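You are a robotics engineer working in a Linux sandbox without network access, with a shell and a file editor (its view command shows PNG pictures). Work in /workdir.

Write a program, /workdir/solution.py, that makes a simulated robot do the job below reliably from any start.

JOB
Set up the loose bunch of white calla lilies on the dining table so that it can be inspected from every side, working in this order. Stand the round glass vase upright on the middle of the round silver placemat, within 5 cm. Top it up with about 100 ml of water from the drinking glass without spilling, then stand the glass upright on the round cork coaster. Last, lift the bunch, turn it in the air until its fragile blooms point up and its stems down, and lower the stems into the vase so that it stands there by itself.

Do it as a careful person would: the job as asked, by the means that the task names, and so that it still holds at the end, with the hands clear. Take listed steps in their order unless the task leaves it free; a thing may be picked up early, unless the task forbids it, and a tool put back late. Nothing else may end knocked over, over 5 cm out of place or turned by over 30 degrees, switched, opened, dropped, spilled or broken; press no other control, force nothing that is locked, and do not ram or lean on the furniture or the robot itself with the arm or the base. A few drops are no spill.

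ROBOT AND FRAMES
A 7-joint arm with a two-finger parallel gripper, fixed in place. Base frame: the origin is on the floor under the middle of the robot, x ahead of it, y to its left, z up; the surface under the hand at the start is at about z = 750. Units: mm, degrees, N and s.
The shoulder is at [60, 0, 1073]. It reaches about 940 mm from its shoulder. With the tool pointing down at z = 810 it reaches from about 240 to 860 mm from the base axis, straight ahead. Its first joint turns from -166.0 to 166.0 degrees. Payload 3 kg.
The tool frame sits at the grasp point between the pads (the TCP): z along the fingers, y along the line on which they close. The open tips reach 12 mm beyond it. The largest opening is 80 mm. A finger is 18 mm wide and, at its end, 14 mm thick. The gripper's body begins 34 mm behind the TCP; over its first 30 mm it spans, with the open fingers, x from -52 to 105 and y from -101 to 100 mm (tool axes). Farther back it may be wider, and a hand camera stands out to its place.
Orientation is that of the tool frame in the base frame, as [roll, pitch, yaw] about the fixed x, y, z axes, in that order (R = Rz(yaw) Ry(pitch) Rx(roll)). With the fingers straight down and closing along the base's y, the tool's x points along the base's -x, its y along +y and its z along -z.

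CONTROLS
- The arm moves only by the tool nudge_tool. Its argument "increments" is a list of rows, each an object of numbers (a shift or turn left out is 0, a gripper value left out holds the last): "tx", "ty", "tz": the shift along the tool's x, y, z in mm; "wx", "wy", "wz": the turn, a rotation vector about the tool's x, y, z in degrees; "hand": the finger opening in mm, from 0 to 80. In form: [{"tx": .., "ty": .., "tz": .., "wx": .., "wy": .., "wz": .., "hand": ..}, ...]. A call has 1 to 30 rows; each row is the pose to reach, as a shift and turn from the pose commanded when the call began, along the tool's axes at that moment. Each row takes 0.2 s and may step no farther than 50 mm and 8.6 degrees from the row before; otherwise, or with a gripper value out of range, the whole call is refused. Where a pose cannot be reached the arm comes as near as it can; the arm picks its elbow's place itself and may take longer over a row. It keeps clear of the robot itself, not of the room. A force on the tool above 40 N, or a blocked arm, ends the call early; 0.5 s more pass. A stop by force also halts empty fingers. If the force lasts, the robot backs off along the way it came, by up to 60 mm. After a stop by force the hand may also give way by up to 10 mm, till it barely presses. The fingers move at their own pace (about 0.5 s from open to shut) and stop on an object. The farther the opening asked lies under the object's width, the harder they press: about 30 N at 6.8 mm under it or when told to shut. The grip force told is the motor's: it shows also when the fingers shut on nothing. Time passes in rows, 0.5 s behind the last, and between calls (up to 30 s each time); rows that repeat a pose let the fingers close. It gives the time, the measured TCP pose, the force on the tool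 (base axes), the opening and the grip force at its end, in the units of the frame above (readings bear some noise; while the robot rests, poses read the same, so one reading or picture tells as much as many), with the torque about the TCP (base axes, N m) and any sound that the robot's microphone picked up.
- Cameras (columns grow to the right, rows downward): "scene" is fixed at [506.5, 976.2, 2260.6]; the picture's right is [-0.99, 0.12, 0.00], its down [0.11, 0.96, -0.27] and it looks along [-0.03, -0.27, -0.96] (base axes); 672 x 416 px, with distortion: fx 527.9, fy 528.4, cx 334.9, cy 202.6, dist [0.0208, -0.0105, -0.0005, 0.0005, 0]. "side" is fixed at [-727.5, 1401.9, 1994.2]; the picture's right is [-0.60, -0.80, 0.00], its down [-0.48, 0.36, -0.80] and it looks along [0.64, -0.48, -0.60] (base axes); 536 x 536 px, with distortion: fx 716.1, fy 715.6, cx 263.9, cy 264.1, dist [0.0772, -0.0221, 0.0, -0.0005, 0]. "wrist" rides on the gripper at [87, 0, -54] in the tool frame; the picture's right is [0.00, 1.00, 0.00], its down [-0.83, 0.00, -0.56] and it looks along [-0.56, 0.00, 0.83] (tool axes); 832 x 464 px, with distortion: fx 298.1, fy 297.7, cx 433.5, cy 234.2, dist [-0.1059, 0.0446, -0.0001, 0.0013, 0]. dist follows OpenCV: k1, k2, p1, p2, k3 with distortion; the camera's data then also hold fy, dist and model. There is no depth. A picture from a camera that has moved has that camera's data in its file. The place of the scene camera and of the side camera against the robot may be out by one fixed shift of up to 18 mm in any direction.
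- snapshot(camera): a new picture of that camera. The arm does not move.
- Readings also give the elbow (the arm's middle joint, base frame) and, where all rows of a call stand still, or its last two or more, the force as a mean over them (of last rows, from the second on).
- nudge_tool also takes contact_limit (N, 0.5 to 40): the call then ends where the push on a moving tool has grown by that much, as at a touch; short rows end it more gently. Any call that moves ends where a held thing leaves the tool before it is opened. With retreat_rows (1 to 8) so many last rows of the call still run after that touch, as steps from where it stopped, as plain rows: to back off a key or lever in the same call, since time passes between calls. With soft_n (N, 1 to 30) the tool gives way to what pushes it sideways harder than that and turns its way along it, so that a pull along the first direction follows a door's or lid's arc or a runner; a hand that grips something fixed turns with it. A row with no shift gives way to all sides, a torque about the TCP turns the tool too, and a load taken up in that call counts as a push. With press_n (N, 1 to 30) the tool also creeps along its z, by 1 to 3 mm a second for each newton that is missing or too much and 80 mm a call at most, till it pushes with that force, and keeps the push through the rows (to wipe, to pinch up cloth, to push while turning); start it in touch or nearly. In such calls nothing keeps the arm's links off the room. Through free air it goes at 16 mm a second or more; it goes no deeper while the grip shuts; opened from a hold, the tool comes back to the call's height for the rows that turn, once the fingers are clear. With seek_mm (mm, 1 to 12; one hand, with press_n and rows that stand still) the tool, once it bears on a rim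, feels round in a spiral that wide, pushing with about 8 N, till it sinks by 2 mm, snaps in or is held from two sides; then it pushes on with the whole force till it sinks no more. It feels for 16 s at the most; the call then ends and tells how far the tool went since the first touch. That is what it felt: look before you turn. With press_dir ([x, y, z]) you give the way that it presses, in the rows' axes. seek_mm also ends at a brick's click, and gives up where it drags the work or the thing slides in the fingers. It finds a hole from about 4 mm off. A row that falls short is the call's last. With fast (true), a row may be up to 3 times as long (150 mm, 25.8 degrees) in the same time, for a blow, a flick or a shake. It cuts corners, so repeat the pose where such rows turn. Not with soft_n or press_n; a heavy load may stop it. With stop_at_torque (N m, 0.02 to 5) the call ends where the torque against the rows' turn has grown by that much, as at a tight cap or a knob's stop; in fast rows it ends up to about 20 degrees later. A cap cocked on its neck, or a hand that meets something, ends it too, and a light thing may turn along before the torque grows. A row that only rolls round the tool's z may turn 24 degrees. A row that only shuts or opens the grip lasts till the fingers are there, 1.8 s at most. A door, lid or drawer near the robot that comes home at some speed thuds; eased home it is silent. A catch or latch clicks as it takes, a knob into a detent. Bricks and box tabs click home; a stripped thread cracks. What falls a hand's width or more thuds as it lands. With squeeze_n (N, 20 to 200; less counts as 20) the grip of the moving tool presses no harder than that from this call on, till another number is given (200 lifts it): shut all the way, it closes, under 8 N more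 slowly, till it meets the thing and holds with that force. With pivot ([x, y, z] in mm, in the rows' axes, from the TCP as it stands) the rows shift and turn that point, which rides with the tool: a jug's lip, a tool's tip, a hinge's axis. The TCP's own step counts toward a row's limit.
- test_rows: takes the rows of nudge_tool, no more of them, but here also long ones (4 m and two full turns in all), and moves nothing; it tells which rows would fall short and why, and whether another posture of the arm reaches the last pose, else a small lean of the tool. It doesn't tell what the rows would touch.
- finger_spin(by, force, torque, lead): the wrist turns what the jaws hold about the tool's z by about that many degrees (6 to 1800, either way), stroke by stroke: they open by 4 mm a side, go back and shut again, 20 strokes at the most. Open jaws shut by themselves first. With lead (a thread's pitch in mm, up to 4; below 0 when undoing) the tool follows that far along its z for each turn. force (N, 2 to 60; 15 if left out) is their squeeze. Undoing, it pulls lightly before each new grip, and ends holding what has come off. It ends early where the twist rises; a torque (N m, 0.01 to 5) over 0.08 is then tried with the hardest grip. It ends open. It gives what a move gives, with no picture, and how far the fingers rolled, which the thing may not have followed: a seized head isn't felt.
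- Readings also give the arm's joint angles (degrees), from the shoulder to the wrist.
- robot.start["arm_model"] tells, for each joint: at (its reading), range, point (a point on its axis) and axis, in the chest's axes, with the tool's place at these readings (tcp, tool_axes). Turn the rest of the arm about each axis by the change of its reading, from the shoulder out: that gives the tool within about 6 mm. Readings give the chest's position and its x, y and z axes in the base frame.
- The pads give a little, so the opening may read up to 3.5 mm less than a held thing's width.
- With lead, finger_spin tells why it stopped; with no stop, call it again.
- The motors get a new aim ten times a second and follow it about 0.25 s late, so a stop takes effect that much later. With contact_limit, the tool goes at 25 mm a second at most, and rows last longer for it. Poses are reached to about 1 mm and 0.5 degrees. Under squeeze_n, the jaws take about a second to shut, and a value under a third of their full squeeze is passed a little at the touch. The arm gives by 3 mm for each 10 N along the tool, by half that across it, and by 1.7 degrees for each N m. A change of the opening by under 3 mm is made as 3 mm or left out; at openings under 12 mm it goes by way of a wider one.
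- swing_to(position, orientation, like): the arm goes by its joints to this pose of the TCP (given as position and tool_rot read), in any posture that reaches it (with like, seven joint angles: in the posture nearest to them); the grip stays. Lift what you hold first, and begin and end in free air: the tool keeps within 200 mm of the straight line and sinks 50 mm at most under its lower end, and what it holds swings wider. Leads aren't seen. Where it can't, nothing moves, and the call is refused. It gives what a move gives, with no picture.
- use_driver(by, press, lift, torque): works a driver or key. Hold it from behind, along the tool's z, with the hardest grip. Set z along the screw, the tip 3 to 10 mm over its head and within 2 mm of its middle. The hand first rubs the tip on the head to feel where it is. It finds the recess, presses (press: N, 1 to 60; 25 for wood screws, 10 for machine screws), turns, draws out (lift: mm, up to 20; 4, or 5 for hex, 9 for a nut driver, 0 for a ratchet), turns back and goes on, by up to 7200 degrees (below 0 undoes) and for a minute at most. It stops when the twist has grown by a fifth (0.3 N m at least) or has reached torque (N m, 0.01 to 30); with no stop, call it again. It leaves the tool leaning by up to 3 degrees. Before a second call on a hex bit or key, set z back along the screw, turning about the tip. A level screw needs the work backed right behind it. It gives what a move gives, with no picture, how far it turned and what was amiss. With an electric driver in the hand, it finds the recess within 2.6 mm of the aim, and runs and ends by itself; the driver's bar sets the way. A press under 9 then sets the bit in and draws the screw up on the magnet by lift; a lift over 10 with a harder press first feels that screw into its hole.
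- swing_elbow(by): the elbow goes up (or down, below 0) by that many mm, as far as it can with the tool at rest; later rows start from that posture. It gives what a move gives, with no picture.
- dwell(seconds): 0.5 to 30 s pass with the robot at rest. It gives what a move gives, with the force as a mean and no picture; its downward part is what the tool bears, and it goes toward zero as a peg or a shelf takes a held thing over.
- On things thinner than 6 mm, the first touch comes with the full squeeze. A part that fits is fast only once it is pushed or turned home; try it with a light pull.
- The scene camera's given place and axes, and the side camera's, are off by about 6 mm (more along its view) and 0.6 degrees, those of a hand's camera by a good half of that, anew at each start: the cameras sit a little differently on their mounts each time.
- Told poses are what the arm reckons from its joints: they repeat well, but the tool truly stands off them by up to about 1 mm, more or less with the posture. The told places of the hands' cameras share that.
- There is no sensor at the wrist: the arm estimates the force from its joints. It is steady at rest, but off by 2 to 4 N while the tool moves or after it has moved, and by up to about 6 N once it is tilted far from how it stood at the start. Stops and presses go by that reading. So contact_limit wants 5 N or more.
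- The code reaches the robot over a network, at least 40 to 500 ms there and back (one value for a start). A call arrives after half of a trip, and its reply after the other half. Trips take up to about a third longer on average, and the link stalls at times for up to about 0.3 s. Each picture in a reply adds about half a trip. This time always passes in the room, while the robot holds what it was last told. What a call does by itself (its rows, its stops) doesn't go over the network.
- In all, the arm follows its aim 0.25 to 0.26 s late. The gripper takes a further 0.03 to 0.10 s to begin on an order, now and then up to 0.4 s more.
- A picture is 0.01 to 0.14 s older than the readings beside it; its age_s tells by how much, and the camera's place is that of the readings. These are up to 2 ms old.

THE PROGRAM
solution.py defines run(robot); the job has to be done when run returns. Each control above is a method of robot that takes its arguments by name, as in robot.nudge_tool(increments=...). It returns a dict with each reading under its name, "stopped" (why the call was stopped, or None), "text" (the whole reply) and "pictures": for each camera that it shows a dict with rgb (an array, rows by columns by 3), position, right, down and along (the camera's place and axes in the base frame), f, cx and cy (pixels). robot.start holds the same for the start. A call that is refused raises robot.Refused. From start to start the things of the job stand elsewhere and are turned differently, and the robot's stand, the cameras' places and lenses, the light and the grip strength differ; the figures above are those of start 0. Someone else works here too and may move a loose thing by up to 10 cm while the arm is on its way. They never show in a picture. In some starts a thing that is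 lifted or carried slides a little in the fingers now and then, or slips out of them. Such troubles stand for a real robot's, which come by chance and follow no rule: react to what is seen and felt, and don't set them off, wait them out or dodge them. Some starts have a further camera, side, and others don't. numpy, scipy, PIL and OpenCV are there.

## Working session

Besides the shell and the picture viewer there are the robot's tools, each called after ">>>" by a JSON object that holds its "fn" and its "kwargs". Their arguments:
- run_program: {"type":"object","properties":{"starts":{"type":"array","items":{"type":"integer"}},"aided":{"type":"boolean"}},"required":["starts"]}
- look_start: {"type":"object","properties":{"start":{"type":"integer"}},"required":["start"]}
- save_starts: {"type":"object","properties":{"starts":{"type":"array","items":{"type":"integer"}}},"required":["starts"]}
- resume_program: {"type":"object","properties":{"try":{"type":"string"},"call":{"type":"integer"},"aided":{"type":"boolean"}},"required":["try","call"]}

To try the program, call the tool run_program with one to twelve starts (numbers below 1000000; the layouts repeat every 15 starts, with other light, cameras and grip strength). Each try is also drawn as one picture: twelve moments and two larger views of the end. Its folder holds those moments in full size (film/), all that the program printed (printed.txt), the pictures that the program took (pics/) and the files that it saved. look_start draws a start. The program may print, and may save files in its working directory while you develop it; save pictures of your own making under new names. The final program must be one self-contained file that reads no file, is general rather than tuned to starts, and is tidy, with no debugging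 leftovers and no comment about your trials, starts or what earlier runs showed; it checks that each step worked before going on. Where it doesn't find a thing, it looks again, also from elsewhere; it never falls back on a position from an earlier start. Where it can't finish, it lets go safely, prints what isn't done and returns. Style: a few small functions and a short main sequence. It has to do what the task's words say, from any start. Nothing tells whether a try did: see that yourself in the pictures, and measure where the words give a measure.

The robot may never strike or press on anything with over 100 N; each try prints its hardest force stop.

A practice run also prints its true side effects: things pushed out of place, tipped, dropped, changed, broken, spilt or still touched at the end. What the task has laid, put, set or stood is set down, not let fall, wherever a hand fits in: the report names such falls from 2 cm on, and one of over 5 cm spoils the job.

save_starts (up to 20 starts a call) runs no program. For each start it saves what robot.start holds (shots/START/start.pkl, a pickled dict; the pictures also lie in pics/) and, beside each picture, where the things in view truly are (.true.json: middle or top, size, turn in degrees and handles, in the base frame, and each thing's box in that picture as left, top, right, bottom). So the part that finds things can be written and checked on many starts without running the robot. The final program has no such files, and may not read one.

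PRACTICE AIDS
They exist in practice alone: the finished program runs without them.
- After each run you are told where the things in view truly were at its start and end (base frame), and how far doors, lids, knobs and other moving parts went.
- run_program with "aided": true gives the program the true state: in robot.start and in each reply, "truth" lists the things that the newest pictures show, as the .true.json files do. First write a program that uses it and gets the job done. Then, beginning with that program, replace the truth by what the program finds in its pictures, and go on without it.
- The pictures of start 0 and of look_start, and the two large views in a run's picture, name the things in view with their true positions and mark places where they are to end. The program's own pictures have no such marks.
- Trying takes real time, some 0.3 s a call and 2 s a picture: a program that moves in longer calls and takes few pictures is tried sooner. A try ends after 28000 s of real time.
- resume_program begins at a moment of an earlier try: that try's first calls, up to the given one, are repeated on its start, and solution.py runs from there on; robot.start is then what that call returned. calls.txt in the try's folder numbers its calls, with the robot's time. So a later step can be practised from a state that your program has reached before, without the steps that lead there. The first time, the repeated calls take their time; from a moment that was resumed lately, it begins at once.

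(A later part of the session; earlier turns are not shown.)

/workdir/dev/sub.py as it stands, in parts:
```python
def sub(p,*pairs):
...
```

```bash
cd /workdir && cat src/h_hold.py src/i_steps.py src/j_run.py
```

```text
# ---------------------------------------------------------------- holding a thing

# For each thing: the opening to come and go with, the one asked for the grip, the range that shows a hold, how far it
# may slide, the degrees by which the fingers have room to rise when it has swung round in them, and how that is seen.
HOLDS = {'vase': (45, 80, (66, 76), 1, 0, None), 'glass': (80, 0, (61, 73), 18, 9, grip_on_glass),
         'bunch': (26, 0, (7, 22), 6.5, 4, grip_on_bunch)}
PLAY_PER_SWING = 0.12


class Hold:
    """The hand at a thing. Its way is a list of tool poses in the thing's frame, from the grip outward."""

    def __init__(self, arm, room, name, way):
        self.arm, self.room, self.name, self.way = arm, room, name, way
        self.open, self.shut, self.gaps, self.slack, self.play, self.find_grip = HOLDS[name]
        self.grip, self.trail, self.way_out, self.view = way[0], [], [arm.pose], None

    @property
    def pose(self):
        return self.arm.pose @ inv(self.grip)

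    @property
    def swing(self):
        return twist_between(self.grip, self.way[0])

    @property
    def away(self):
        return bool(self.trail) and apart(self.trail[-1], self.trail[0]) > 1

    def take(self):
        arm, room, name, way = self.arm, self.room, self.name, self.way
        arm.grip(self.open)
        for k in range(len(way) - 1, 0, -1):
            arm.move(room[name] @ way[k], step=20 if k > 2 else 8)
            self.way_out = room[name] @ way[k:]
            look_again(arm, room, name)
        arm.move(room[name] @ way[1])
        arm.move(room[name] @ way[0], step=4, contact_limit=12)
        arm.grip(self.shut)
        self.trail, self.way_out = [room[name]], None
        self.check()

    def check(self):
        """Feels that the thing is still held, and looks whether it sits in the fingers as it did at first."""
        if not self.gaps[0] < self.arm.gap < self.gaps[1]:
            self.trail = []
            raise Trouble(f'the {self.name} is not in the fingers')
        if self.find_grip:
            self.view = self.arm.look()
            self.grip = self.find_grip(self.view, self.arm.pose, self.grip)

    def tool_for(self, pose):
        """The tool's pose that has the thing there, as upright as the hand has room for.

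        A leaning bunch, which has the hand higher, is centred at the rim when over the vase, and else at the fingers.
        """
        play, centre = self.play if self.grip[2, 2] > self.way[0][2, 2] else 25, 0 * UP
        if self.name == 'bunch':
            play += PLAY_PER_SWING * self.swing
            centre = UP * max(self.room['vase'][2, 3] + VASE_TOP - pose[2, 3], 0) if self.room.at_vase(pose) else spot(self.grip)
        lean = max(self.swing - play, 0) * unit(turn_of(self.way[0][:3, :3] @ self.grip[:3, :3].T))
        leaning = frame(centre, turn(lean)) @ frame(-centre)
        lift = max(0.6 * norm(lean) - leaning[2, 3], -placed(leaning, OUTLINES[self.name])[:, 2].min())
        return pose @ raised(leaning, lift) @ self.grip

    def bring(self, pose):
        goal = self.tool_for(pose)
        going_down = {'contact_limit': 15} if goal[2, 3] < self.arm.pose[2, 3] - 12 else {}
        self.arm.move(goal, step=8, **going_down)
        self.check()

    def carry(self, *goals, leg_length=50):
        """Takes the thing through these poses in short legs, as long as it sits well in the fingers."""
        for goal in goals:
            for pose in leg(self.trail[-1], goal, leg_length):
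                self.trail.append(pose)
                self.bring(pose)
                if norm(spot(self.grip) - spot(self.way[0])) > self.slack or lean_of(inv(pose) @ self.tool_for(pose) @ inv(self.grip)) > 14:
                    raise Trouble(f'the {self.name} has slipped in the fingers')

    def go_back(self):
        """Takes the thing back the way it came, to above where it stood."""
        while self.away:
            self.trail.pop()
            self.bring(self.trail[-1])

    def put_down(self, goal):
        """Lowers the thing until it stands. In the vase, a push makes a leaning foot slide down to the middle."""
        seating = self.name == 'bunch' and self.room.at_vase(goal)
        if self.name == 'bunch' and not seating and self.swing > 20:
            self.limit_play(goal)
        for pose in leg(raised(goal, self.pose[2, 3] - goal[2, 3]), goal, 36)[:-1]:
            self.trail.append(pose)
            self.bring(pose)
        self.trail.append(goal)
        above = self.tool_for(goal)
        down = raised(above, goal[2, 3] - (above @ inv(self.grip))[2, 3] - 2)
        touched = self.arm.follow(path_along([self.arm.pose, above, down], 2)[1:], contact_limit=12)
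        if touched and (seating or self.arm.pose[2, 3] > above[2, 3] + 4):
            self.arm.follow(leg(self.arm.pose, down, 1.5), contact_limit=35 if seating else 12)
        if self.arm.pose[2, 3] > above[2, 3] + 18:
            raise Trouble(f'something is in the way of the {self.name}')
        self.room.things[self.name], self.trail = goal, []
        if self.name == 'bunch' and lean_of(goal) < 1 and not seating:
            self.stand_up(goal @ self.way[0])
        self.way_out = goal @ self.way[1:]

    def limit_play(self, goal):
        """Turns the hand less against the swing as long as the wrist would touch something at the goal."""
        while self.play > -PLAY_PER_SWING * self.swing and not self.has_room([self.arm.pose, raised(self.tool_for(goal), -6)]):
            self.play -= 1.5

    def stand_up(self, home):
        """Rights a leaning thing in strokes that end with the tool at home: presses its foot on the table and draws its top over it."""
        self.check()
        while lean_of(self.pose) > 4:
            tool, pose = self.arm.pose, self.pose
            axis = unit(np.cross(pose[:3, 2], UP))
            lever = spot(tool) - spot(pose) - FOOT_RADIUS * np.cross(pose[:3, 2], axis)
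            stroke = turn(min(lean_of(pose), 12) * axis) @ lever - lever
            start = frame((spot(home) - stroke - spot(tool)) * [1, 1, 0]) @ tool
            self.arm.move(raised(tool, 16), raised(start, 12), step=8, slack=25)
            self.arm.follow(leg(self.arm.pose, start, 2), contact_limit=12)
            self.arm.follow(leg(self.arm.pose, frame(spot(start) + stroke, home[:3, :3]), 2),
                            press_n=22 if lean_of(pose) > 39 else 14, press_dir=(-tool[2, :3]).tolist())
            self.check()
            if lean_of(self.pose) > lean_of(pose) - 1:
                raise Trouble(f'the {self.name} does not come upright')

    def place_to_rest(self):
        """Where the thing was taken from; for a bunch that has swung out, closer to the shoulder if there is room."""
        place, here = self.trail[0], self.arm.pose
        shift = (SHOULDER - spot(place)) * [1, 1, 0] * max(0, 1 - 800 / apart(place, frame(SHOULDER)))
        for closer in frame([shift, shift / 2]) if self.name == 'bunch' and self.swing > 10 else ():
            if self.has_room([here, closer @ here, *(closer @ place @ self.way[:-1])]):
                return closer @ place
        return place

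    def has_room(self, way):
        return self.room.rate(self.arm.joints[None], way, spare=[self.name])[0].any()

    def standing_here(self):
        return self.room.standing(self.name, facing(self.pose, bearing(self.pose[:3, 0])))

    def let_go(self):
        """Opens the fingers, withdraws, and rises if there is room. What they hold is first put back, or else down where it is."""
        with suppress(Trouble):
            self.go_back()
        with suppress(Trouble):
            if self.trail:
                self.put_down(self.standing_here() if self.away else self.place_to_rest())
        self.arm.grip(self.open if self.swing < 30 else max(self.open, 56))
        if self.way_out is None:
            self.way_out = self.arm.pose @ inv(self.way[0]) @ self.way[1:]
        self.arm.move(*self.way_out[:-1], step=10, slack=60)
        if self.has_room([self.arm.pose, self.way_out[-1]]):
            self.arm.move(self.way_out[-1], step=10, slack=60)


@contextmanager
def holding(arm, room, name, options):
    """Takes a thing by the best of the options (clearance, posture, (pose, way)), and lets go of it whatever happens."""
    room.things[name], way = travel(arm, room, options)
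    hold = Hold(arm, room, name, way)
    try:
        hold.take()
        yield hold
    finally:
        hold.let_go()


# ---------------------------------------------------------------- the vase

VASE_CARRY = 18


def vase_goal(room):
    """Near the middle of the mat: a little away from the clutter, and from the bunch or else from the limit of the reach."""
    places = frame(spot(room['mat']) + ring(33, MAT_TOP))
    merit = -apart(places, frame(SHOULDER)) if apart(room['mat'], frame(SHOULDER)) > 790 else apart(places, room['bunch'])
    return outward(places[np.argmax(1.7 * merit + room.to_clutter(spot(places)[:, None] + 150 * UP))])


def carry_to_mat(room, starts, vase, grip):
    return best_carry(room, starts, raised(vase, VASE_CARRY), raised(vase_goal(room), VASE_CARRY - MAT_TOP), ('vase', grip))


def plan_vase(room):
    """Ways to take the vase from inside, with the fingers as steep as the reach allows, and to carry it to the mat."""
    vase, options = outward(room['vase']), []
    for dip, rolls in ((90, range(0, 360, 30)), (84, (0, 180)), (77, (0, 180)), (68, (0, 180))):
        for roll in rolls:
            way = frame([[0, 0, 0], [0, 0, 35], [-15, 0, 90], [-50, 0, 170]]) @ frame(UP * (VASE_TOP - 4), tool_axes(0, dip, roll))
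            coming, at_grip, above = ways_in(room, 'vase', vase @ way, most=12)
            if len(coming):
                going, there, _ = carry_to_mat(room, at_grip, vase, way[0])
                leaving, _ = room.rate(there, vase_goal(room) @ way, spare=['vase'])
                options += [(c, q, (vase, way)) for c, q in zip(together(coming, going, leaving), above)]
        if any(option[0] > 8 for option in options):
            break
    return options


def stand_vase_on_mat(arm, room, water):
    with holding(arm, room, 'vase', plan_vase(room)) as hold:
        hold.carry(*carry_to_mat(room, arm.joints[None], room['vase'], hold.grip)[2])
        hold.put_down(vase_goal(room))


# ---------------------------------------------------------------- the glass

GLASS_WAY = frame([[-5, 0, 56], [-60, 0, 67], [-80, 0, 131], [-80, 0, 276]], tool_axes(0, 12))
GLASS_LOAD, GLASS_CARRY = ('glass', GLASS_WAY[0]), 28
LIP = np.array([GLASS_RADIUS, 0, GLASS_TOP])


class Water:
    """The ml that were in the glass at first, and those that have gone into the vase."""
    at_first, poured = None, 0.

    @property
    def enough(self):
        return self.poured > 0.87 * POUR_ML


def pouring(vase, tilt, swerve=0):
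    """The glass's pose at a tilt toward the vase's x axis.

    From 24 degrees on its lip is over the mouth, and it goes round the vase by swerve degrees.
    """
    lip = [-18 - 3.5 * max(24 - tilt, 0), 0, VASE_TOP + 13 + 36 / np.tan(np.radians(max(tilt, 24)))]
    return facing(vase, bearing(vase[:3, 0]) + swerve * np.clip((tilt - 24) / 55, 0, 1)) @ frame(lip, spin(1, tilt)) @ frame(-LIP)


def pours(room, starts, glass):
    """Ways to bring the glass low to the side of the vase and to pour away from the hand."""
    for az in bearing(glass[:3, 0]) + np.array(sorted(range(-120, 121, 15), key=abs)):
        vase = facing(room['vase'], az)
        beside = raised(pouring(vase, 0), vase[2, 3] + GLASS_CARRY - pouring(vase, 0)[2, 3])
        going, there, carry = best_carry(room, starts, raised(glass, GLASS_CARRY), beside, GLASS_LOAD)
        for swerve in (0, -40, 40) if going.any() else (0,):
            tilts = [beside] + [pouring(vase, tilt, swerve) for tilt in (0, 24, 45, 65, 85)]
            tilting, _ = room.rate(there, tilts @ GLASS_WAY[0], spare=['vase'], load=GLASS_LOAD)
            yield together(going, tilting), ([*carry, pouring(vase, 0)], az, swerve)
            if tilting.max() > 12:
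                break


def set_downs(room, starts, glass):
    """Ways to bring the glass to the coaster and to withdraw from it there."""
    for az in bearing(glass[:3, 0]) + np.array(sorted(range(-135, 136, 15), key=abs)):
        goal = raised(facing(room['coaster'], az), COASTER_TOP)
        going, there, carry = best_carry(room, starts, raised(glass, GLASS_CARRY), raised(goal, GLASS_CARRY - 4), GLASS_LOAD)
        leaving, _ = room.but(glass=goal).rate(there, goal @ GLASS_WAY, spare=['glass'])
        yield together(going, leaving), (carry, goal)


def plan_glass(room, water):
    """Ways to take the glass from the side from which the rest can be done."""
    grips = [(glass, *ways_in(room, 'glass', glass @ GLASS_WAY)) for glass in facing(room['glass'], np.arange(0, 360, 15))]
    options = []
    for glass, coming, at_grip, above in sorted(grips, key=lambda grip: -max(grip[1], default=0))[:8]:
        if len(coming):
            errands = [set_downs] if water.enough else [pours, set_downs]
            clearances = together(coming, *(best_of(errand(room, at_grip, glass), 12)[0] for errand in errands))
            options += [(c, q, (glass, GLASS_WAY)) for c, q in zip(clearances, above)]
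    return options


def measure_water(hold):
    """The ml in the glass, looked at from several heights above where it stood."""
    levels = []
    for height in (GLASS_CARRY, GLASS_CARRY - 8, GLASS_CARRY + 10, GLASS_CARRY):
        hold.bring(raised(hold.trail[0], height))
        level = water_level(hold.view, hold.pose)
        agreeing = [other for other in levels if level is not None and abs(other - level) < 3]
        if agreeing:
            return water_up_to(np.mean(agreeing + [level]))
        levels += [] if level is None else [level]


def pour(hold, vase, swerve, now_ml, keep_ml):
    """Tilts the glass over the vase, in stages with a look between them, until keep_ml are left; then rights it."""
    def tilt_through(tilts, pause=0):
        path = path_along([hold.arm.pose] + [pouring(vase, tilt, swerve) @ hold.grip for tilt in tilts], 7)
        stopped = hold.arm.follow([*path[1:], *[path[-1]] * pause])
        hold.check()
        if stopped:
            raise Trouble(stopped)

    first, last = tilt_that_keeps(now_ml) - 8, tilt_that_keeps(keep_ml)
    try:
        tilt_through(np.linspace(0, 24, 16))
        tilt_through(np.linspace(24, first, 20))
        tilt_through(np.linspace(first, last - 5, 22))
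        tilt_through(np.linspace(last - 5, last, 7), pause=12)
        tilt_through([last], pause=8)
    finally:
        if hold.trail:
            tilt_through(np.linspace(lean_of(hold.pose), 0, 8))


def top_up_vase(hold, water):
    arm, room = hold.arm, hold.room
    hold.carry(raised(room['glass'], GLASS_CARRY))
    for _ in range(3):
        now_ml = measure_water(hold)
        if now_ml is not None:
            water.at_first = water.at_first or now_ml
            water.poured = water.at_first - now_ml
        if water.enough:
            return
        clearance, (carry, az, swerve) = best_of(pours(room, arm.joints[None], room['glass']), 12)
        if now_ml is None or clearance == 0:
            raise Trouble('the water is not to be seen' if now_ml is None else 'there is no room to pour')
        hold.carry(*carry[1:])
        look_again(arm, room, 'vase')
        pour(hold, facing(room['vase'], az), swerve, now_ml, water.at_first - POUR_ML)
        water.poured = POUR_ML
        hold.go_back()


def pour_and_put_glass_away(arm, room, water):
    arm.grip(80)
    with holding(arm, room, 'glass', plan_glass(room, water)) as hold:
        if not water.enough:
            top_up_vase(hold, water)
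        clearance, (carry, goal) = best_of(set_downs(room, arm.joints[None], room['glass']), 12)
        if clearance == 0:
            raise Trouble('there is no room to put the glass down')
        hold.carry(*carry)
        hold.put_down(goal)


# ---------------------------------------------------------------- the bunch

OVER_THE_RIM = VASE_TOP + 28
# The bunch can be held, above the height of the vase's rim, by the bare part of either of two outer stems.
# For each grip, in the bunch's axes: the room between hand and blooms; the hand's side, dip and roll; the TCP;
# and the way out from under the blooms, as shifts and turns.
UNDER_THE_BLOOMS = [[28, 12, -5, -2, -4, -7], [74, 16, -8, -2, -10, -13], [135, 5, -2, 1, -17, -17], [210, 4, 48, 0, -17, -25]]
STEM_GRIPS = [
    (12, [18, -14, 21], [47, 39.5, 122], UNDER_THE_BLOOMS),
    (6, [15, -14, 23], [47, 39.5, 122], UNDER_THE_BLOOMS),
    (3, [12, -14, 25], [47, 39.5, 122], UNDER_THE_BLOOMS),
    (12, [75, -14, 20], [-14.5, 52, 122], [[0, 25, 1, 3, 1, 6], [-9, 52, 6, 3, 2, 22], [-38, 87, 7, 9, 2, 38], [-55, 156, 30, 13, 3, 45]]),
    (12, [88, -3, -165], [-15.5, 52, 123], [[-3, 38, 4, 4, -2, 4], [-18, 68, 4, 14, -6, 12], [-30, 92, 4, 20, -14, 21], [-33, 156, 20, 30, -16, 28]]),
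    (5, [26, -3, -163], [47, 40.5, 123], [[25, 10, -3, 3, -12, -5], [57, 23, -3, 5, -19, -3], [100, 28, -2, 9, -26, 2], [165, 47, 25, 8, -24, 3]]),
    (4, [44, -6, -179], [46, 42, 122], [[25, 27, 2, 6, -5, 4], [50, 49, 3, 13, -13, 2], [85, 50, 5, 14, -19, 3], [152, 52, 39, 16, -20, 3]]),
    (4, [127, -6, 171], [-17.5, 49, 123], [[-25, 38, 10, 4, -1, -2], [-40, 70, 11, 7, -2, -2], [-40, 94, 14, 13, -7, -2], [-57, 154, 46, 14, -11, -4]])]


def stem_way(bunch, angles, tcp, steps):
    axes = tool_axes(angles[0] + 180, *angles[1:])
    way = [frame(np.add(tcp, step[:3]), turn(step[3:]) @ axes) for step in [[0] * 6] + steps]
    return np.array(way + [frame(200 * bunch[2, :3]) @ way[-1]])


def seatings(room, starts, way):
    """Ways to bring the bunch into the vase, the better the less it is turned, and to withdraw from it there."""
    bunch = room['bunch']
    for yaw in range(-180, 180, 5):
        goal = raised(facing(room['vase'], bearing(bunch[:3, 0]) + yaw), VASE_FLOOR)
        carry = [bunch, raised(bunch, OVER_THE_RIM), raised(goal, OVER_THE_RIM - VASE_FLOOR), goal]
        going, there = room.rate(starts, carry @ way[0], spare=['vase'], load=('bunch', way[0]))
        if going.any():
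            rising, staying_low = (room.but(bunch=goal).rate(there, goal @ out, spare=['bunch'])[0] for out in (way, way[:-1]))
            going = together(going, np.maximum(rising, 0.7 * staying_low))
        yield going * (1 - abs(yaw) / 400), carry


def plan_bunch(room):
    """Ways to take the bunch by a stem from which it can be seated."""
    options = []
    for at_blooms, *grip in STEM_GRIPS:
        way = stem_way(room['bunch'], *grip)
        coming, at_grip, above = ways_in(room, 'bunch', room['bunch'] @ way)
        if len(coming):
            clearances = 2 * together(at_blooms, coming, best_of(seatings(room, at_grip, way), 20)[0])
            options += [(c, q, (room['bunch'], way)) for c, q in zip(clearances, above)]
        if any(option[0] > 7 for option in options):
            break
    return options


def set_bunch_in_vase(arm, room, water):
    with holding(arm, room, 'bunch', plan_bunch(room)) as hold:
        clearance, (bunch, lifted, over_vase, goal) = best_of(seatings(room, arm.joints[None], hold.way), 20)
        if clearance == 0:
            raise Trouble('there is no room to seat the bunch')
        hold.carry(raised(bunch, 20), lifted, over_vase, leg_length=110)
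        hold.put_down(goal)


# ---------------------------------------------------------------- the job

def take_stock(arm, room):
    """Finds out where everything stands now. The blooms hide the vase once the bunch is in it."""
    if not room.clutter:
        first_survey(arm, room)
    elif room.at_vase(room['bunch']) and stands_in_vase(arm, room):
        survey(arm, room, 'mat', 'coaster', 'glass')
    else:
        survey(arm, room, 'mat', 'coaster', 'vase', 'glass')
        survey(arm, room, 'bunch')


def stands_in_vase(arm, room):
    """Whether the bunch is seen standing where it was seated, upright or leaning on the rim."""
    views = views_of(arm, room, placed(room['bunch'], WORTH_SEEING['bunch']), 2)
    rough, _ = best_fit(lambda changes: sum(like_bunch(view, moved(room['bunch'], changes), 0) for view in views),
                        [0] * 5, [0, 0, 20, 28, 28], [10, 10, 20, 7, 7], 0)
    room.things['bunch'], likeness = refine('bunch', views, moved(room['bunch'], rough[None])[0], step=[20, 20, 16, 16, 16])
    return likeness > 0.35 and room.at_vase(room['bunch'])


def still_to_do(room, water):
    """The parts of the job that are not done, in order, each with the step that does it."""
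    known = len(room.things) == len(LOOKS)
    seated = known and room.at_vase(room['bunch'])
    parts = [('stand the vase on the mat', stand_vase_on_mat, known and apart(room['vase'], room['mat']) < (50 if seated else 45)),
             ('top up the vase', pour_and_put_glass_away, water.enough),
             ('stand the glass on the coaster', pour_and_put_glass_away, known and apart(room['glass'], room['coaster']) < 14),
             ('stand the bunch in the vase', set_bunch_in_vase, seated)]
    return {part: step for part, step, done in parts if not done}


def run(robot):
    warnings.simplefilter('ignore')
    arm, water = Arm(robot), Water()
    room = Room(spot(arm.pose) - SHOULDER)
    arm.look()
    for _ in range(12):
        try:
            take_stock(arm, room)
            steps = list(still_to_do(room, water).values())
            if not steps:
                print(f'Done; {water.poured:.0f} ml went into the vase.')
                return
            steps[0](arm, room, water)
        except Trouble as trouble:
            print(f'Trying again: {trouble}.')
    print('Not done:', ', '.join(still_to_do(room, water)) or 'the last check')
```

```bash
cd /workdir && cat src/a_geometry.py | head -40 && cat src/b_things.py src/e_arm.py
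```

```text
"""Stand the vase on the mat, pour 100 ml into it, put the glass on the coaster, set the lilies in the vase.

Lengths are in mm and angles in degrees. A pose is a 4 x 4 matrix in the base frame; the pose of a
thing lies in the middle of its foot. Most functions take whole arrays of poses, postures or points.
"""
import warnings
from contextlib import contextmanager, suppress
from functools import lru_cache

import cv2
import numpy as np
from scipy import ndimage
from scipy.spatial.transform import Rotation

TABLE = 750.
POUR_ML = 100.
UP = np.array([0., 0., 1.])
norm, inv = np.linalg.norm, np.linalg.inv


class Trouble(Exception):
    """A step did not go as planned."""


# ---------------------------------------------------------------- geometry

def unit(v):
    return v / (norm(v, axis=-1, keepdims=True) + 1e-9)


def heading(az):
    a = np.radians(az)
    return np.stack([np.cos(a), np.sin(a), 0 * a], -1)


def bearing(v):
    return np.degrees(np.arctan2(v[..., 1], v[..., 0]))


def spin(axis, angle):


# ---------------------------------------------------------------- the shapes of the things

MAT_RADIUS, MAT_TOP = 193., 2.
COASTER_RADIUS, COASTER_TOP = 50., 6.
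VASE_RADIUS, VASE_MIDDLE, VASE_TOP, VASE_FLOOR, VASE_RIM = 76., 55., 109., 7., 52.
GLASS_RADIUS, GLASS_TOP, GLASS_FLOOR = 36., 110., 8.


def glass_bore(height):
    return 29.6 + 0.041 * height


def water_up_to(level):
    """The ml that the upright glass holds up to this height."""
    return np.pi * glass_bore((level + GLASS_FLOOR) / 2) ** 2 * (level - GLASS_FLOOR) / 1000


def tilt_that_keeps(ml):
    """The tilt at which so much water stays in the glass."""
    cells = grid([0, 0, 54.5], [35, 35, 55], 1)
    cells = cells[(norm(cells[:, :2], axis=1) < glass_bore(cells[:, 2])) & (cells[:, 2] > GLASS_FLOOR) & (cells[:, 2] < GLASS_TOP)]
    drains_at = np.degrees(np.arctan2(GLASS_TOP - cells[:, 2], glass_bore(GLASS_TOP) - cells[:, 0]))
    return np.quantile(drains_at, np.clip(1 - 1000 * ml / len(cells), 0, 1))


# The tied bunch, standing on its stems. For each flower: three points of the stem, then six of the bloom's rim.
FLOWERS = np.array([
    [5, -7, 62, 34, -11, 106, 70, -32, 129, 177, -44, 221, 131, -89, 215, 128, -127, 176, 157, -114, 141, 198, -75, 153, 159, -42, 176],
    [-2, 15, 62, 42, 2, 109, 101, 5, 165, 132, 39, 262, 99, 8, 255, 110, -33, 248, 123, -20, 223, 198, 4, 269, 180, 35, 268],
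    [6, 15, 62, 27, 30, 106, 58, 56, 146, 77, 96, 239, 12, 97, 205, 28, 126, 204, 67, 100, 187, 112, 100, 223, 97, 122, 248],
    [-11, 10, 62, -16, 41, 114, -28, 70, 160, -54, 131, 262, -33, 149, 282, -19, 141, 229, -51, 113, 183, -114, 133, 214, -94, 135, 266],
    [-14, 4, 62, -30, 14, 105, -53, 33, 134, -105, 49, 260, -105, 63, 261, -144, 81, 245, -116, 59, 166, -214, 23, 189, -155, 9, 219],
    [-13, -5, 62, -32, -2, 110, -51, -7, 161, -46, -38, 253, -4, -3, 266, -37, 15, 229, -71, 6, 240, -103, 1, 249, -98, -40, 241],
    [-7, -14, 62, -26, -16, 114, -28, -42, 126, 3, -83, 220, -84, -64, 181, -119, -82, 155, -113, -113, 131, -67, -148, 139, -20, -141, 164],
    [7, -16, 62, 24, -6, 96, 46, -27, 164, 97, 2, 208, 84, -17, 254, 67, -45, 277, 72, -76, 240, 148, -76, 218, 166, -57, 218],
    [3, -2, 62, 21, -4, 112, 26, -20, 171, -17, -11, 254, 1, -33, 234, 34, -39, 228, 57, -16, 227, 57, -8, 245, 36, 18, 255],
    [1, 13, 62, 20, 13, 108, 27, 33, 176, -3, -25, 242, 84, 36, 302, 69, 85, 305, 46, 73, 263, -11, 73, 273, -21, 57, 281],
], float).reshape(10, 9, 3)
STEM_RADIUS, FOOT_RADIUS = 6.5, 23.
# It can also lie on its foot and two blooms: toward one of these sides, at that lean.
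LYING = turn([lean * heading(side + 90) for side, lean in ((-162, 49), (-120, 47), (-81, 52), (-32, 40), (38, 61), (80, 64), (131, 56))])


def stem_points(n):
    tie, bend, top = FLOWERS[:, 0], FLOWERS[:, 1], FLOWERS[:, 2]
    below = between(tie * [-1.6, -1.6, 0.1], tie * [0.7, 0.7, 0.8], n)
    return np.concatenate([below, between(tie, bend, n), between(bend, top, n)]).reshape(-1, 3)


def bloom_points(along, across, n):
    """Points so far along the blooms (0 at the stem, 1 at the rim) and so far out from their middles."""
    base, rim = FLOWERS[:, 2:3], FLOWERS[:, 3:]
    middle = rim.mean(1, keepdims=True)
    rim = between(rim, np.roll(rim, 1, 1), n + 1)[:-1]
    points = [base + t * (middle - base) + s * (0.1 + 0.9 * t ** 1.25) * (rim - middle) for t in along for s in across]
    return np.reshape(points, (-1, 3))


def bunch_pieces():
    """The corners of convex pieces that make up the bunch: forty of stem, then twenty of bloom."""
    tie, bend, top = FLOWERS[:, 0:1], FLOWERS[:, 1:2], FLOWERS[:, 2:3]
    cuts = [middle + ring(STEM_RADIUS, 0, 6) for middle in (tie * [-1.6, -1.6, 0.03], tie * [0.7, 0.7, 0.8], tie, bend, top)]
    cuts += [bloom_points([along], [1], 1).reshape(10, 6, 3) for along in (0.45, 1)]
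    return np.concatenate([np.concatenate(ends, 1) for ends in zip(cuts, cuts[1:])])


class Field:
    """The distance to a cloud of points, looked up in a grid."""

    def __init__(self, points, cell=3., border=90.):
        self.cell, self.corner = cell, points.min(0) - border
        index = np.rint((points - self.corner) / cell).astype(int)
        free = np.ones(index.max(0) + int(border / cell), bool)
        free[tuple(index.T)] = False
        self.table = cell * ndimage.distance_transform_edt(free).astype(np.float32)

    def __call__(self, points):
        index = np.rint((points - self.corner) / self.cell).astype(int)
        near = np.clip(index, 0, np.array(self.table.shape) - 1)
        return self.table[near[..., 0], near[..., 1], near[..., 2]] + self.cell * np.abs(index - near).max(-1)


PIECES = bunch_pieces()
TO_BLOOMS = Field(bloom_points(np.linspace(0, 1, 45), np.linspace(0, 1, 12), 25))
TO_STEMS = Field(stem_points(25))
OUTLINES = {
    'vase': np.vstack([ring(r, h, 16) for r, h in ((40, 0), (VASE_RADIUS, VASE_MIDDLE), (54, VASE_TOP))]),
    'glass': np.vstack([ring(r, h, 10) for r, h in ((32, 0), (34, 55), (GLASS_RADIUS, GLASS_TOP))]),
    'bunch': np.vstack([stem_points(2), bloom_points([0.5, 1], [1], 1)])}


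def to_thing(name, pose, points):
    """Distance from points to a thing."""
    if name == 'bunch':
        local = (points - spot(pose)) @ pose[:3, :3]
        return np.minimum(TO_BLOOMS(local), TO_STEMS(local) - STEM_RADIUS)
    if name == 'vase':
        local = points - spot(pose)
        return np.maximum(norm(local - UP * VASE_MIDDLE, axis=-1) - VASE_RADIUS, local[..., 2] - VASE_TOP)
    return to_post(points, spot(pose), GLASS_RADIUS, GLASS_TOP)


# ---------------------------------------------------------------- the robot

class Arm:
    """The robot's controls, in terms of poses."""

    def __init__(self, robot):
        self.robot, self.state = robot, robot.start
        self.tints, self.mount_errors = {}, []

    @property
    def pose(self):
        return frame(self.state['position'], Rotation.from_euler('xyz', self.state['tool_rot'], degrees=True).as_matrix())

    @property
    def joints(self):
        return np.array(self.state['joint angles'], float)

    @property
    def gap(self):
        return self.state['finger_gap']

    def call(self, control, **arguments):
        try:
            self.state = getattr(self.robot, control)(**arguments)
        except self.robot.Refused as refusal:
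            raise Trouble(f'{control} was refused: {refusal}')

    def follow(self, path, **options):
        """Runs through the poses; tells why it was stopped, if it was."""
        for first in range(0, len(path), 30):
            rows = [np.r_[spot(T), turn_of(T[:3, :3])].tolist() for T in inv(self.pose) @ np.array(path[first:first + 30])]
            self.call('nudge_tool', increments=[dict(zip(('tx', 'ty', 'tz', 'wx', 'wy', 'wz'), row)) for row in rows], **options)
            if self.state['stopped']:
                return self.state['stopped']

    def move(self, *way, step=20, slack=8, **options):
        for goal in way:
            stopped = self.follow(leg(self.pose, goal, step, eased=True), **options)
            if stopped or norm(spot(self.pose) - spot(goal)) > slack:
                raise Trouble(stopped or 'the hand fell short')

    def grip(self, gap):
        if abs(gap - self.gap) > 1.5:
            self.call('nudge_tool', increments=[{'hand': float(gap)}] * 3)

    def swing(self, *stops):
        """Goes straight through the joint angles, in parts short enough to be foreseeable."""
        legs = zip([self.joints, *stops], stops)
        for part in np.vstack([between(a, b, 2 + int(np.abs(b - a).max() / 45))[1:] for a, b in legs]):
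            T = tool_pose(part)
            angles = Rotation.from_matrix(T[:3, :3]).as_euler('xyz', degrees=True)
            self.call('swing_to', position=spot(T).tolist(), orientation=angles.tolist(), like=part.tolist())
            if self.state['stopped']:
                raise Trouble(self.state['stopped'])

    def look(self, camera='wrist'):
        picture = self.robot.snapshot(camera=camera)['pictures'][camera]
        if camera not in self.tints:
            self.tints[camera] = tint_of(picture)
        if camera != 'wrist':
            return View(picture, self.tints[camera])
        if self.gap > 79 and len(self.mount_errors) < 5:
            self.mount_errors.append(mount_error(picture))
        return View(picture, self.tints[camera], np.median(self.mount_errors or [0 * UP], 0), placed(self.pose, fingers(self.gap)))
```

View /workdir/start0/pics/000_side.png

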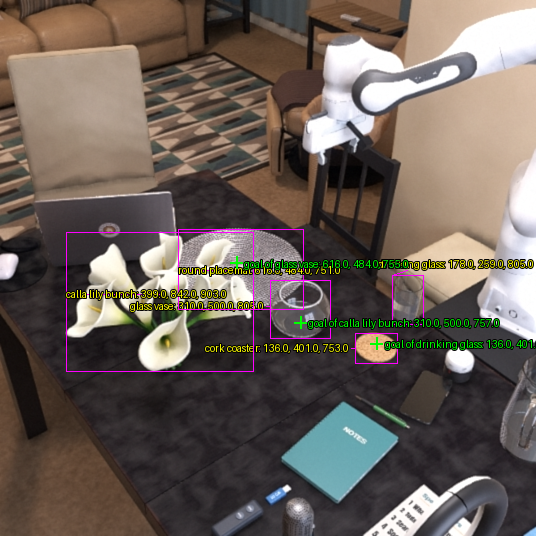

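```bash
cd /workdir && python3 - <<'E'
exec(open('/workdir/dev/sub.py').read())
sub('h_hold.py',
 ("PLAY_PER_SWING = 0.12\n", "PLAY_PER_SWING = 0.12  # the share of its swing by which the bunch is carried leaning\n"))
E
sed -n 1,12p src/h_hold.py; cat src/c_view.py src/d_finders.py
```

```text
# ---------------------------------------------------------------- holding a thing

# For each thing: the opening to come and go with, the one asked for the grip, the range that shows a hold, how far it
# may slide, the degrees by which the fingers have room to rise when it has swung round in them, and how that is seen.
HOLDS = {'vase': (45, 80, (66, 76), 1, 0, None), 'glass': (80, 0, (61, 73), 18, 9, grip_on_glass),
         'bunch': (26, 0, (7, 22), 6.5, 4, grip_on_bunch)}
PLAY_PER_SWING = 0.12  # the share of its swing by which the bunch is carried leaning


class Hold:


# ---------------------------------------------------------------- pictures

def sample(image, uv):
    """The image's values at these pixels; zero outside of it."""
    flat = np.asarray(uv, np.float32).reshape(-1, 2)
    rows = np.vstack([flat, np.zeros((-len(flat) % 1024, 2), np.float32)]).reshape(-1, 1024, 2)
    values = cv2.remap(image, rows, None, cv2.INTER_LINEAR, borderValue=0)
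    return values.reshape((-1,) + image.shape[2:])[:len(flat)].reshape(uv.shape[:-1] + image.shape[2:])


def blurred(image, sigma):
    return cv2.GaussianBlur(image.astype(np.float32), (0, 0), sigma)


def in_parts(score, candidates):
    return np.concatenate([score(candidates[k:k + 4000]) for k in range(0, len(candidates), 4000)])


def peaks(candidates, scores, close_to):
    """The four best candidates that are not close to a better one."""
    for _ in range(4):
        best = candidates[scores.argmax()]
        scores = np.where(close_to(best), -1, scores)
        yield best


def best_fit(score, centre, reach, step, halvings=3):
    """Searches a grid and climbs on in ever smaller steps; gives the best parameters and their score."""
    candidates, step = grid(centre, reach, step), np.asarray(step, float)
    centre = candidates[in_parts(score, candidates).argmax()]
    for _ in range(40):
        candidates = grid(centre, step, step)
        scores = score(candidates)
        if scores.max() > scores[len(scores) // 2]:
            centre = candidates[scores.argmax()]
        elif halvings:
            step, halvings = step / 2, halvings - 1
        else:
            break
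    return centre, scores.max()


class View:
    """A picture with its camera, which has a tint and a mounting error, and with the shapes that block its sight."""

    def __init__(self, picture, tint=(0, 0), mount=(0, 0, 0), blinds=()):
        self.rgb, self.tint, self.blinds = np.asarray(picture['rgb']), tint, blinds
        self.pose = frame(picture['position'], np.array([picture['right'], picture['down'], picture['along']]).T) @ frame(mount)
        self.focus = np.array([picture['f'], picture.get('fy', picture['f'])])
        self.centre = np.array([picture['cx'], picture['cy']])
        self.dist = picture.get('dist', np.zeros(5))

    def project(self, points):
        c = (points - spot(self.pose)) @ self.pose[:3, :3]
        xy = c[..., :2] / np.maximum(c[..., 2:], 1)
        k1, k2, p1, p2, k3 = self.dist
        r2 = (xy * xy).sum(-1, keepdims=True)
        bent = xy * (1 + r2 * (k1 + r2 * (k2 + r2 * k3)) + 2 * (xy @ [p2, p1])[..., None]) + r2 * [p2, p1]
        return np.where((c[..., 2:] > 1) & (r2 < 4), self.centre + self.focus * bent, -1e4)

    def flat(self, points):
        """Where points lie in a picture of half the size and without distortion."""
        c = (points - spot(self.pose)) @ self.pose[:3, :3]
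        return np.clip((self.centre + self.focus * c[..., :2] / np.maximum(c[..., 2:], 3)) / 2, -3000, 3000)

    def flattened(self, image):
        """The image at half the size and without distortion; zero where the sight is blocked."""
        height, width = image.shape[:2]
        xy = (np.dstack(np.meshgrid(np.arange(0, width, 2), np.arange(0, height, 2))) - self.centre) / self.focus
        flat = sample(image, self.project(placed(self.pose, 100 * np.dstack([xy, np.ones(xy.shape[:2])]))))
        for corners in self.blinds:
            cv2.fillConvexPoly(flat, cv2.convexHull(np.int32(self.flat(corners))), 0)
        return flat

    @lru_cache(12)
    def colour(self, blur):
        """For each pixel, as logarithms: its light, green over red, and green over blue."""
        logs = np.log(blurred(self.rgb, blur) + 10)
        return np.dstack([logs.mean(2), logs[..., 1:2] - logs[..., ::2] - np.float32(self.tint)])

    @lru_cache(12)
    def edges(self, blur):
        """How clearly an edge runs through each pixel, as a vector at twice the edge's angle."""
        light = blurred(np.sqrt(self.rgb + 8.), 0.8)
        gx, gy = cv2.Sobel(light, -1, 1, 0), cv2.Sobel(light, -1, 0, 1)
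        xx, yy, xy = (gx * gx).sum(2), (gy * gy).sum(2), (gx * gy).sum(2)
        return blurred(np.dstack([yy - xx, -2 * xy]) / (xx + yy + 6 * np.percentile(xx + yy, 30))[..., None], blur)

    def along_edges(self, loops, blur):
        """At each point of closed curves: up to 1 where an edge runs along the curve, down to -1 where it runs across."""
        uv = self.project(loops)
        du, dv = np.moveaxis(np.roll(uv, 1, -2) - np.roll(uv, -1, -2), -1, 0)
        edge = sample(self.edges(blur), uv)
        return (edge[..., 0] * (du * du - dv * dv) + edge[..., 1] * 2 * du * dv) / (du * du + dv * dv + 1e-9)


def tint_of(picture):
    """The camera's colour cast, judged by the dark, slightly purple table top."""
    colour = View(picture).colour(1.5)
    table = (np.abs(colour - [3.8, 0, 0]) < [0.6, 0.2, 0.2]).all(2)
    return np.median(colour[table][:, 1:], 0) + [0.04, 0.035] if table.any() else np.zeros(2)


def mount_error(picture):
    """How far the wrist camera sits off its told place, judged by the edges of the open pads."""
    view = View(picture)
    view.pose = EYE
    t = np.linspace(0.08, 0.92, 12)[:, None]
    edges = np.vstack([[8.8, 49, -5.6] + t * [0, 0, 15], [8.8, 48.2, -5.6] + t * [-17, 0, 0]])
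    edges = np.vstack([edges, edges * [1, -1, 1]])
    outward = np.sign(edges[:, 1:2]) * [0, 1, 0]
    light = np.sqrt(blurred(view.rgb.mean(2), 1))

    def contrast(errors, width):
        points = edges - (errors @ EYE[:3, :3].T)[:, None]
        outside, inside = (sample(light, view.project(points + w * outward)) for w in (width, -width))
        return np.minimum(outside - inside, 6).mean(1)

    rough, _ = best_fit(lambda errors: contrast(errors, 1.5), [0, 0, 0], [12, 14, 22], [1, 1, 2], 0)
    return best_fit(lambda errors: contrast(errors, 0.6), rough, [1.5, 2.4, 4], [0.3, 0.3, 0.5], 1)[0]


# ---------------------------------------------------------------- finding things
# Each like_ function tells, for many poses, how much a view looks as if the thing were there (up to about 1).
# With slack, in mm, it is content with poses that far off.

def on_rings(view, poses, blur, radii, height, n):
    """The colours on circles about a thing's axis, and whether all of them are in the picture."""
    colours = np.array([sample(view.colour(blur), view.project(placed(poses, ring(radius, height, n)))) for radius in radii])
    return np.moveaxis(colours, -1, 0), (colours[..., 0] > 2).all(0)


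def like_mat(view, poses, slack):
    """A disc that is lighter than the table."""
    (light, _, _), seen = on_rings(view, poses, 2, (110, 186 - slack, 198 + slack), MAT_TOP, 32)
    return (seen * np.clip((light[:2].min(0) - light[2]) / 0.8, -0.4, 1)).mean(1)


def like_coaster(view, poses, slack):
    """An orange disc."""
    (light, over_red, over_blue), seen = on_rings(view, poses, 1, (25, 47 - slack, 53 + slack), COASTER_TOP - 1, 20)
    orange = np.clip(np.minimum(over_blue - over_red, 2.2 * over_blue) / 0.45, 0, 1) * np.clip((light - 4.1) / 0.6, 0, 1)
    return (seen * (orange[:2].min(0) - orange[2])).mean(1)


def like_vase(view, poses, slack):
    """A bright rim."""
    radii = VASE_RIM + np.array([0, -1, 1]) * (6 + slack / 2)
    (light, _, _), seen = on_rings(view, poses, 0.7 + slack / 4, radii, VASE_TOP - 1, 32)
    return (seen * np.clip((light[0] - light[1:].max(0)) / 0.35, -0.6, 1)).mean(1)


def like_glass(view, poses, slack):
    """The edges of rim, foot and sides."""
    rim, foot = (view.along_edges(placed(poses, ring(*circle, 24)), 1 + slack / 3).mean(1) for circle in ((35.3, GLASS_TOP), (31.5, 2)))
    across = facing(poses, bearing(spot(poses) - spot(view.pose)))
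    sides = (view.along_edges(placed(across, between(np.array([0, 31.7 * s, 5]), [0, 35.7 * s, 105], 8)), 1 + slack / 3) for s in (1, -1))
    return 0.45 * rim + 0.2 * foot + 0.175 * sum(side[:, 1:-1].mean(1) for side in sides)


def like_held_glass(view, poses, slack):
    """The two edges of the rim, from close by."""
    radii = [35.1] if slack else [34.2, 36]
    return np.mean([view.along_edges(placed(poses, ring(r, GLASS_TOP, 72)), 1.2 + slack).mean(1) for r in radii], 0)


@lru_cache(12)
def plant_colours(view):
    """How much each pixel looks like stem, and like bloom. Glare may be bloom; a wide area of its colour is a wall."""
    _, over_red, over_blue = np.moveaxis(view.colour(1.2), -1, 0)
    cream = np.maximum(over_blue - 0.02, np.where(blurred(view.rgb, 1.2).max(2) > 245, np.float32(0.012), np.float32(-1)))
    plant = np.clip(np.minimum(over_red + 0.09, cream) / 0.04, -1, 1)
    green = np.clip(np.minimum(over_red - 0.22, over_blue - 0.25) / 0.08, -1, 1)
    stem, bloom = view.flattened(plant + 2 * green), view.flattened(np.minimum(plant, 0.3 - 0.7 * green))
    return np.dstack([stem, bloom - (bloom != 0) * np.maximum(blurred(bloom, 30), 0) ** 2])


def draw_bunch(view, pose):
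    """Where the view would show stem, and where bloom."""
    pieces, drawing = placed(pose, PIECES), np.zeros(plant_colours(view).shape, np.uint8)
    corners, rays = np.int32(8 * view.flat(pieces)), pieces - spot(view.pose)
    ahead = (rays @ view.pose[:3, 2]).max(1) > 5
    for k in np.argsort(-norm(rays, axis=2).mean(1)):
        if ahead[k]:
            cv2.fillConvexPoly(drawing, cv2.convexHull(corners[k]), (1, 0) if k < 40 else (0, 1), shift=3)
    return drawing


def like_bunch(view, poses, slack):
    """Cream blooms on green stems: with slack at a few points, without it all over."""
    colours = plant_colours(view)
    if slack:
        blooms, stems, around = (sample(colours, view.flat(placed(poses, points))) for points in (
            bloom_points([0.9], [0.7], 1), FLOWERS[:, :2].reshape(-1, 3), ring(270, 200, 16)))
        return 0.6 * blooms[..., 1].mean(1) + 0.2 * np.maximum(stems[..., 0], 0).mean(1) - 0.4 * np.maximum(around[..., 1], 0).mean(1)
    area = np.count_nonzero(colours * draw_bunch(view, poses[len(poses) // 2]))
    return np.array([np.vdot(colours, draw_bunch(view, pose)) for pose in poses]) / (area + 1500)


# For each thing: how it looks, the steps to search in (x, y and perhaps the turn), and the likeness that is enough.
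LOOKS = {'mat': (like_mat, [16, 16], 0.4), 'coaster': (like_coaster, [10, 10], 0.3), 'vase': (like_vase, [5, 5], 0.42),
         'glass': (like_glass, [5, 5], 0.41), 'bunch': (like_bunch, [24, 24, 15], 0.45)}


def moved(pose, changes):
    """The pose shifted along x and y, and turned about z, x and y, as far as the changes go."""
    x, y, yaw, roll, pitch = np.pad(changes, [(0, 0), (0, 5 - changes.shape[1])]).T
    return frame(spot(pose) + np.c_[x, y, 0 * x], spin(0, roll) @ spin(1, pitch) @ spin(2, yaw) @ pose[:3, :3])


def refine(name, views, pose, reach=0, step=None):
    """The pose close by that fits all views best, and its likeness in the two that show it best."""
    like, coarse, _ = LOOKS[name]
    step, reach = np.array(step or coarse) / 4, 0 if name == 'bunch' else reach
    change, _ = best_fit(lambda changes: sum(like(view, moved(pose, changes), 0) for view in views), 0 * step, reach, step)
    poses = moved(pose, change[None])
    return poses[0], np.sort([like(view, poses, 0)[0] for view in views])[-2:].mean()


def locate(name, views, near, reach, avoid=()):
    """The likeliest pose of a thing that is within reach of a pose and not at those to avoid, and its likeness."""
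    like, step, _ = LOOKS[name]
    poses = moved(near, grid(0, [reach, reach, 180][:len(step)], step))
    poses = poses[np.all([apart(poses, near) < reach + 1, *(apart(poses, other) > 75 for other in avoid)], 0)]
    scores = np.sort([in_parts(lambda part: like(view, part, 0.6 * step[0]), poses) for view in views], 0)[-2:].mean(0)
    best = peaks(poses, scores, lambda pose: (apart(poses, pose) < 3 * step[0]) & (twist_between(poses, pose) < 37))
    return max((refine(name, views, pose, step[0]) for pose in best), key=lambda found: found[1])


def grip_on_glass(view, tool, grip):
    """The grip that the view shows on the glass, which may have slid or swung round the pads since it had that one."""
    def grips(rims):
        return frame(UP * GLASS_TOP, tool_axes(0, rims[:, 3])) @ frame(-rims[:, :3])

    def score(rims, slack=0):
        scores, between_pads = np.full(len(rims), -1.), (np.abs(spot(grips(rims)) - [-3, 0, 78]) < [12, 3.5, 26]).all(1)
        if between_pads.any():
            scores[between_pads] = like_held_glass(view, tool @ inv(grips(rims[between_pads])), slack)
        return scores

    last = np.r_[placed(inv(grip), UP[None] * GLASS_TOP)[0], -np.degrees(np.arcsin(grip[2, 2]))]
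    rims = grid([28, last[1], 0, 12], [32, 0, 44, 28], [1, 1, 1, 4])
    others = peaks(rims, in_parts(lambda part: score(part, 2.3), rims), lambda rim: norm(rims[:, :3] - rim[:3], axis=1) < 4)
    near, *far = (best_fit(score, rim, [1.4, 0.75, 1.4, 3], [0.7, 0.75, 0.7, 1.5], 2) for rim in [last, *others])
    rim, likeness = max(far, key=lambda fit: fit[1])
    rim, likeness = (rim, likeness) if likeness > near[1] + 0.05 else near
    return grips(rim[None])[0] if likeness > 0.33 else grip


def grip_on_bunch(view, tool, grip):
    """The grip that the view shows on the bunch. Since it had that one it may have swung and slid down, or worse."""
    def slid_down(changes):
        return frame(np.maximum(changes[:, 3:], 0) * (UP - grip[2, 1] * grip[:3, 1])) @ grip @ frame(0 * UP, turn(changes[:, :3]))

    def anyhow(changes):
        return grip @ frame(changes[:, 3:], turn(changes[:, :3]))

    def fit(grips, *search):
        change, likeness = best_fit(lambda c: like_bunch(view, tool @ inv(grips(c)), 0) - 0.002 * np.abs(c[:, 3:]).sum(1), *search, 2)
        return likeness, grips(change[None])[0]

    likeness, found = fit(slid_down, [0, 16, 0, 12], [0, 40, 0, 12], [4, 4, 4, 4])
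    for doubtful, gain, reach in ((0.6, 0.05, [24, 24, 24]), (0.42, 0.2, [56, 80, 32])):
        if likeness < doubtful:
            other = fit(anyhow, 0, reach + [0, 0, 0], [8, 8, 8, 4, 4, 4])
            likeness, found = other if other[0] > likeness + gain else (likeness, found)
    return found if likeness > 0.25 else grip


def water_level(view, glass):
    """The height of the water's edge in the glass, or None. Lower edges are its floor, seen through the water."""
    levels = np.arange(4, 95, 0.5)
    loops = placed(glass, levels[:, None] * UP)[:, None] + ring(glass_bore(levels), 0 * levels, 72)
    edge = np.max([view.along_edges(loops + shift @ glass[:3, :3].T, 1).mean(1) for shift in grid(0, [1.4, 0.7, 0], 0.7)], 0)
    return max(levels[(edge > 0.38) & (edge == ndimage.maximum_filter1d(edge, 9))], default=None)


class Clutter:
    """Whatever else the scene camera shows on the table, taken to be about as high as it is wide and to lean out a little."""
    CELL, REACH = 5, 1100

    def __init__(self, view, q, things):
        seen_mat, _ = locate('mat', [view], things['mat'], 40)
        view.pose = frame(spot(things['mat']) - spot(seen_mat)) @ view.pose
        light, _, over_blue = np.moveaxis(view.colour(1), -1, 0)
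        table = np.median(sample(light.copy(), view.project(placed(things['mat'], ring(240, 0)))))
        other = np.uint8((light > table + 0.55) & ((over_blue < 0.06) | (view.rgb.min(2) > 240)))
        known = [(arm_balls(q), RADII + 55), (placed(tool_pose(q), HAND), 65), (between(SHOULDER, SHOULDER - 320 * UP, 6), 150),
                 (placed(things['mat'], ring(MAT_RADIUS - 100, 0)), 115), (spot(things['coaster'])[None], COASTER_RADIUS + 25)]
        for points, radii in known + [(placed(things[name], outline), 50) for name, outline in OUTLINES.items()]:
            for centre, radius in zip(view.project(points), radii * view.focus[0] / norm(points - spot(view.pose), axis=1)):
                cv2.circle(other, centre.astype(int).tolist(), int(radius), 0, -1)
        side = 2 * self.REACH // self.CELL + 1
        cells = grid([*SHOULDER[:2], TABLE], [self.REACH, self.REACH, 0], self.CELL).reshape(side, side, 3)
        taken = sample(other, np.clip(view.project(cells), 0, np.array(other.shape[::-1]) - 1)) > 0
        taken = ndimage.binary_opening(ndimage.binary_fill_holes(ndimage.binary_closing(taken, iterations=4)), iterations=2)
        blobs, count = ndimage.label(taken)
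        inside = self.CELL * ndimage.distance_transform_edt(taken)
        outside, nearest = ndimage.distance_transform_edt(~taken, self.CELL, return_indices=True)
        heights = np.minimum(3 * ndimage.maximum(inside, blobs, np.arange(count + 1)), 250)
        self.map = np.dstack([outside - inside, heights[blobs[tuple(nearest)]]])

    def __call__(self, points):
        """The distance from points to it; below zero inside."""
        index = np.clip(np.rint((points - SHOULDER + self.REACH) / self.CELL).astype(int), 0, len(self.map) - 1)
        aside, height = np.moveaxis(self.map[index[..., 0], index[..., 1]], -1, 0)
        up = points[..., 2] - TABLE
        return np.maximum(aside - 0.2 * np.minimum(up, height), 2 * (up - height))
```

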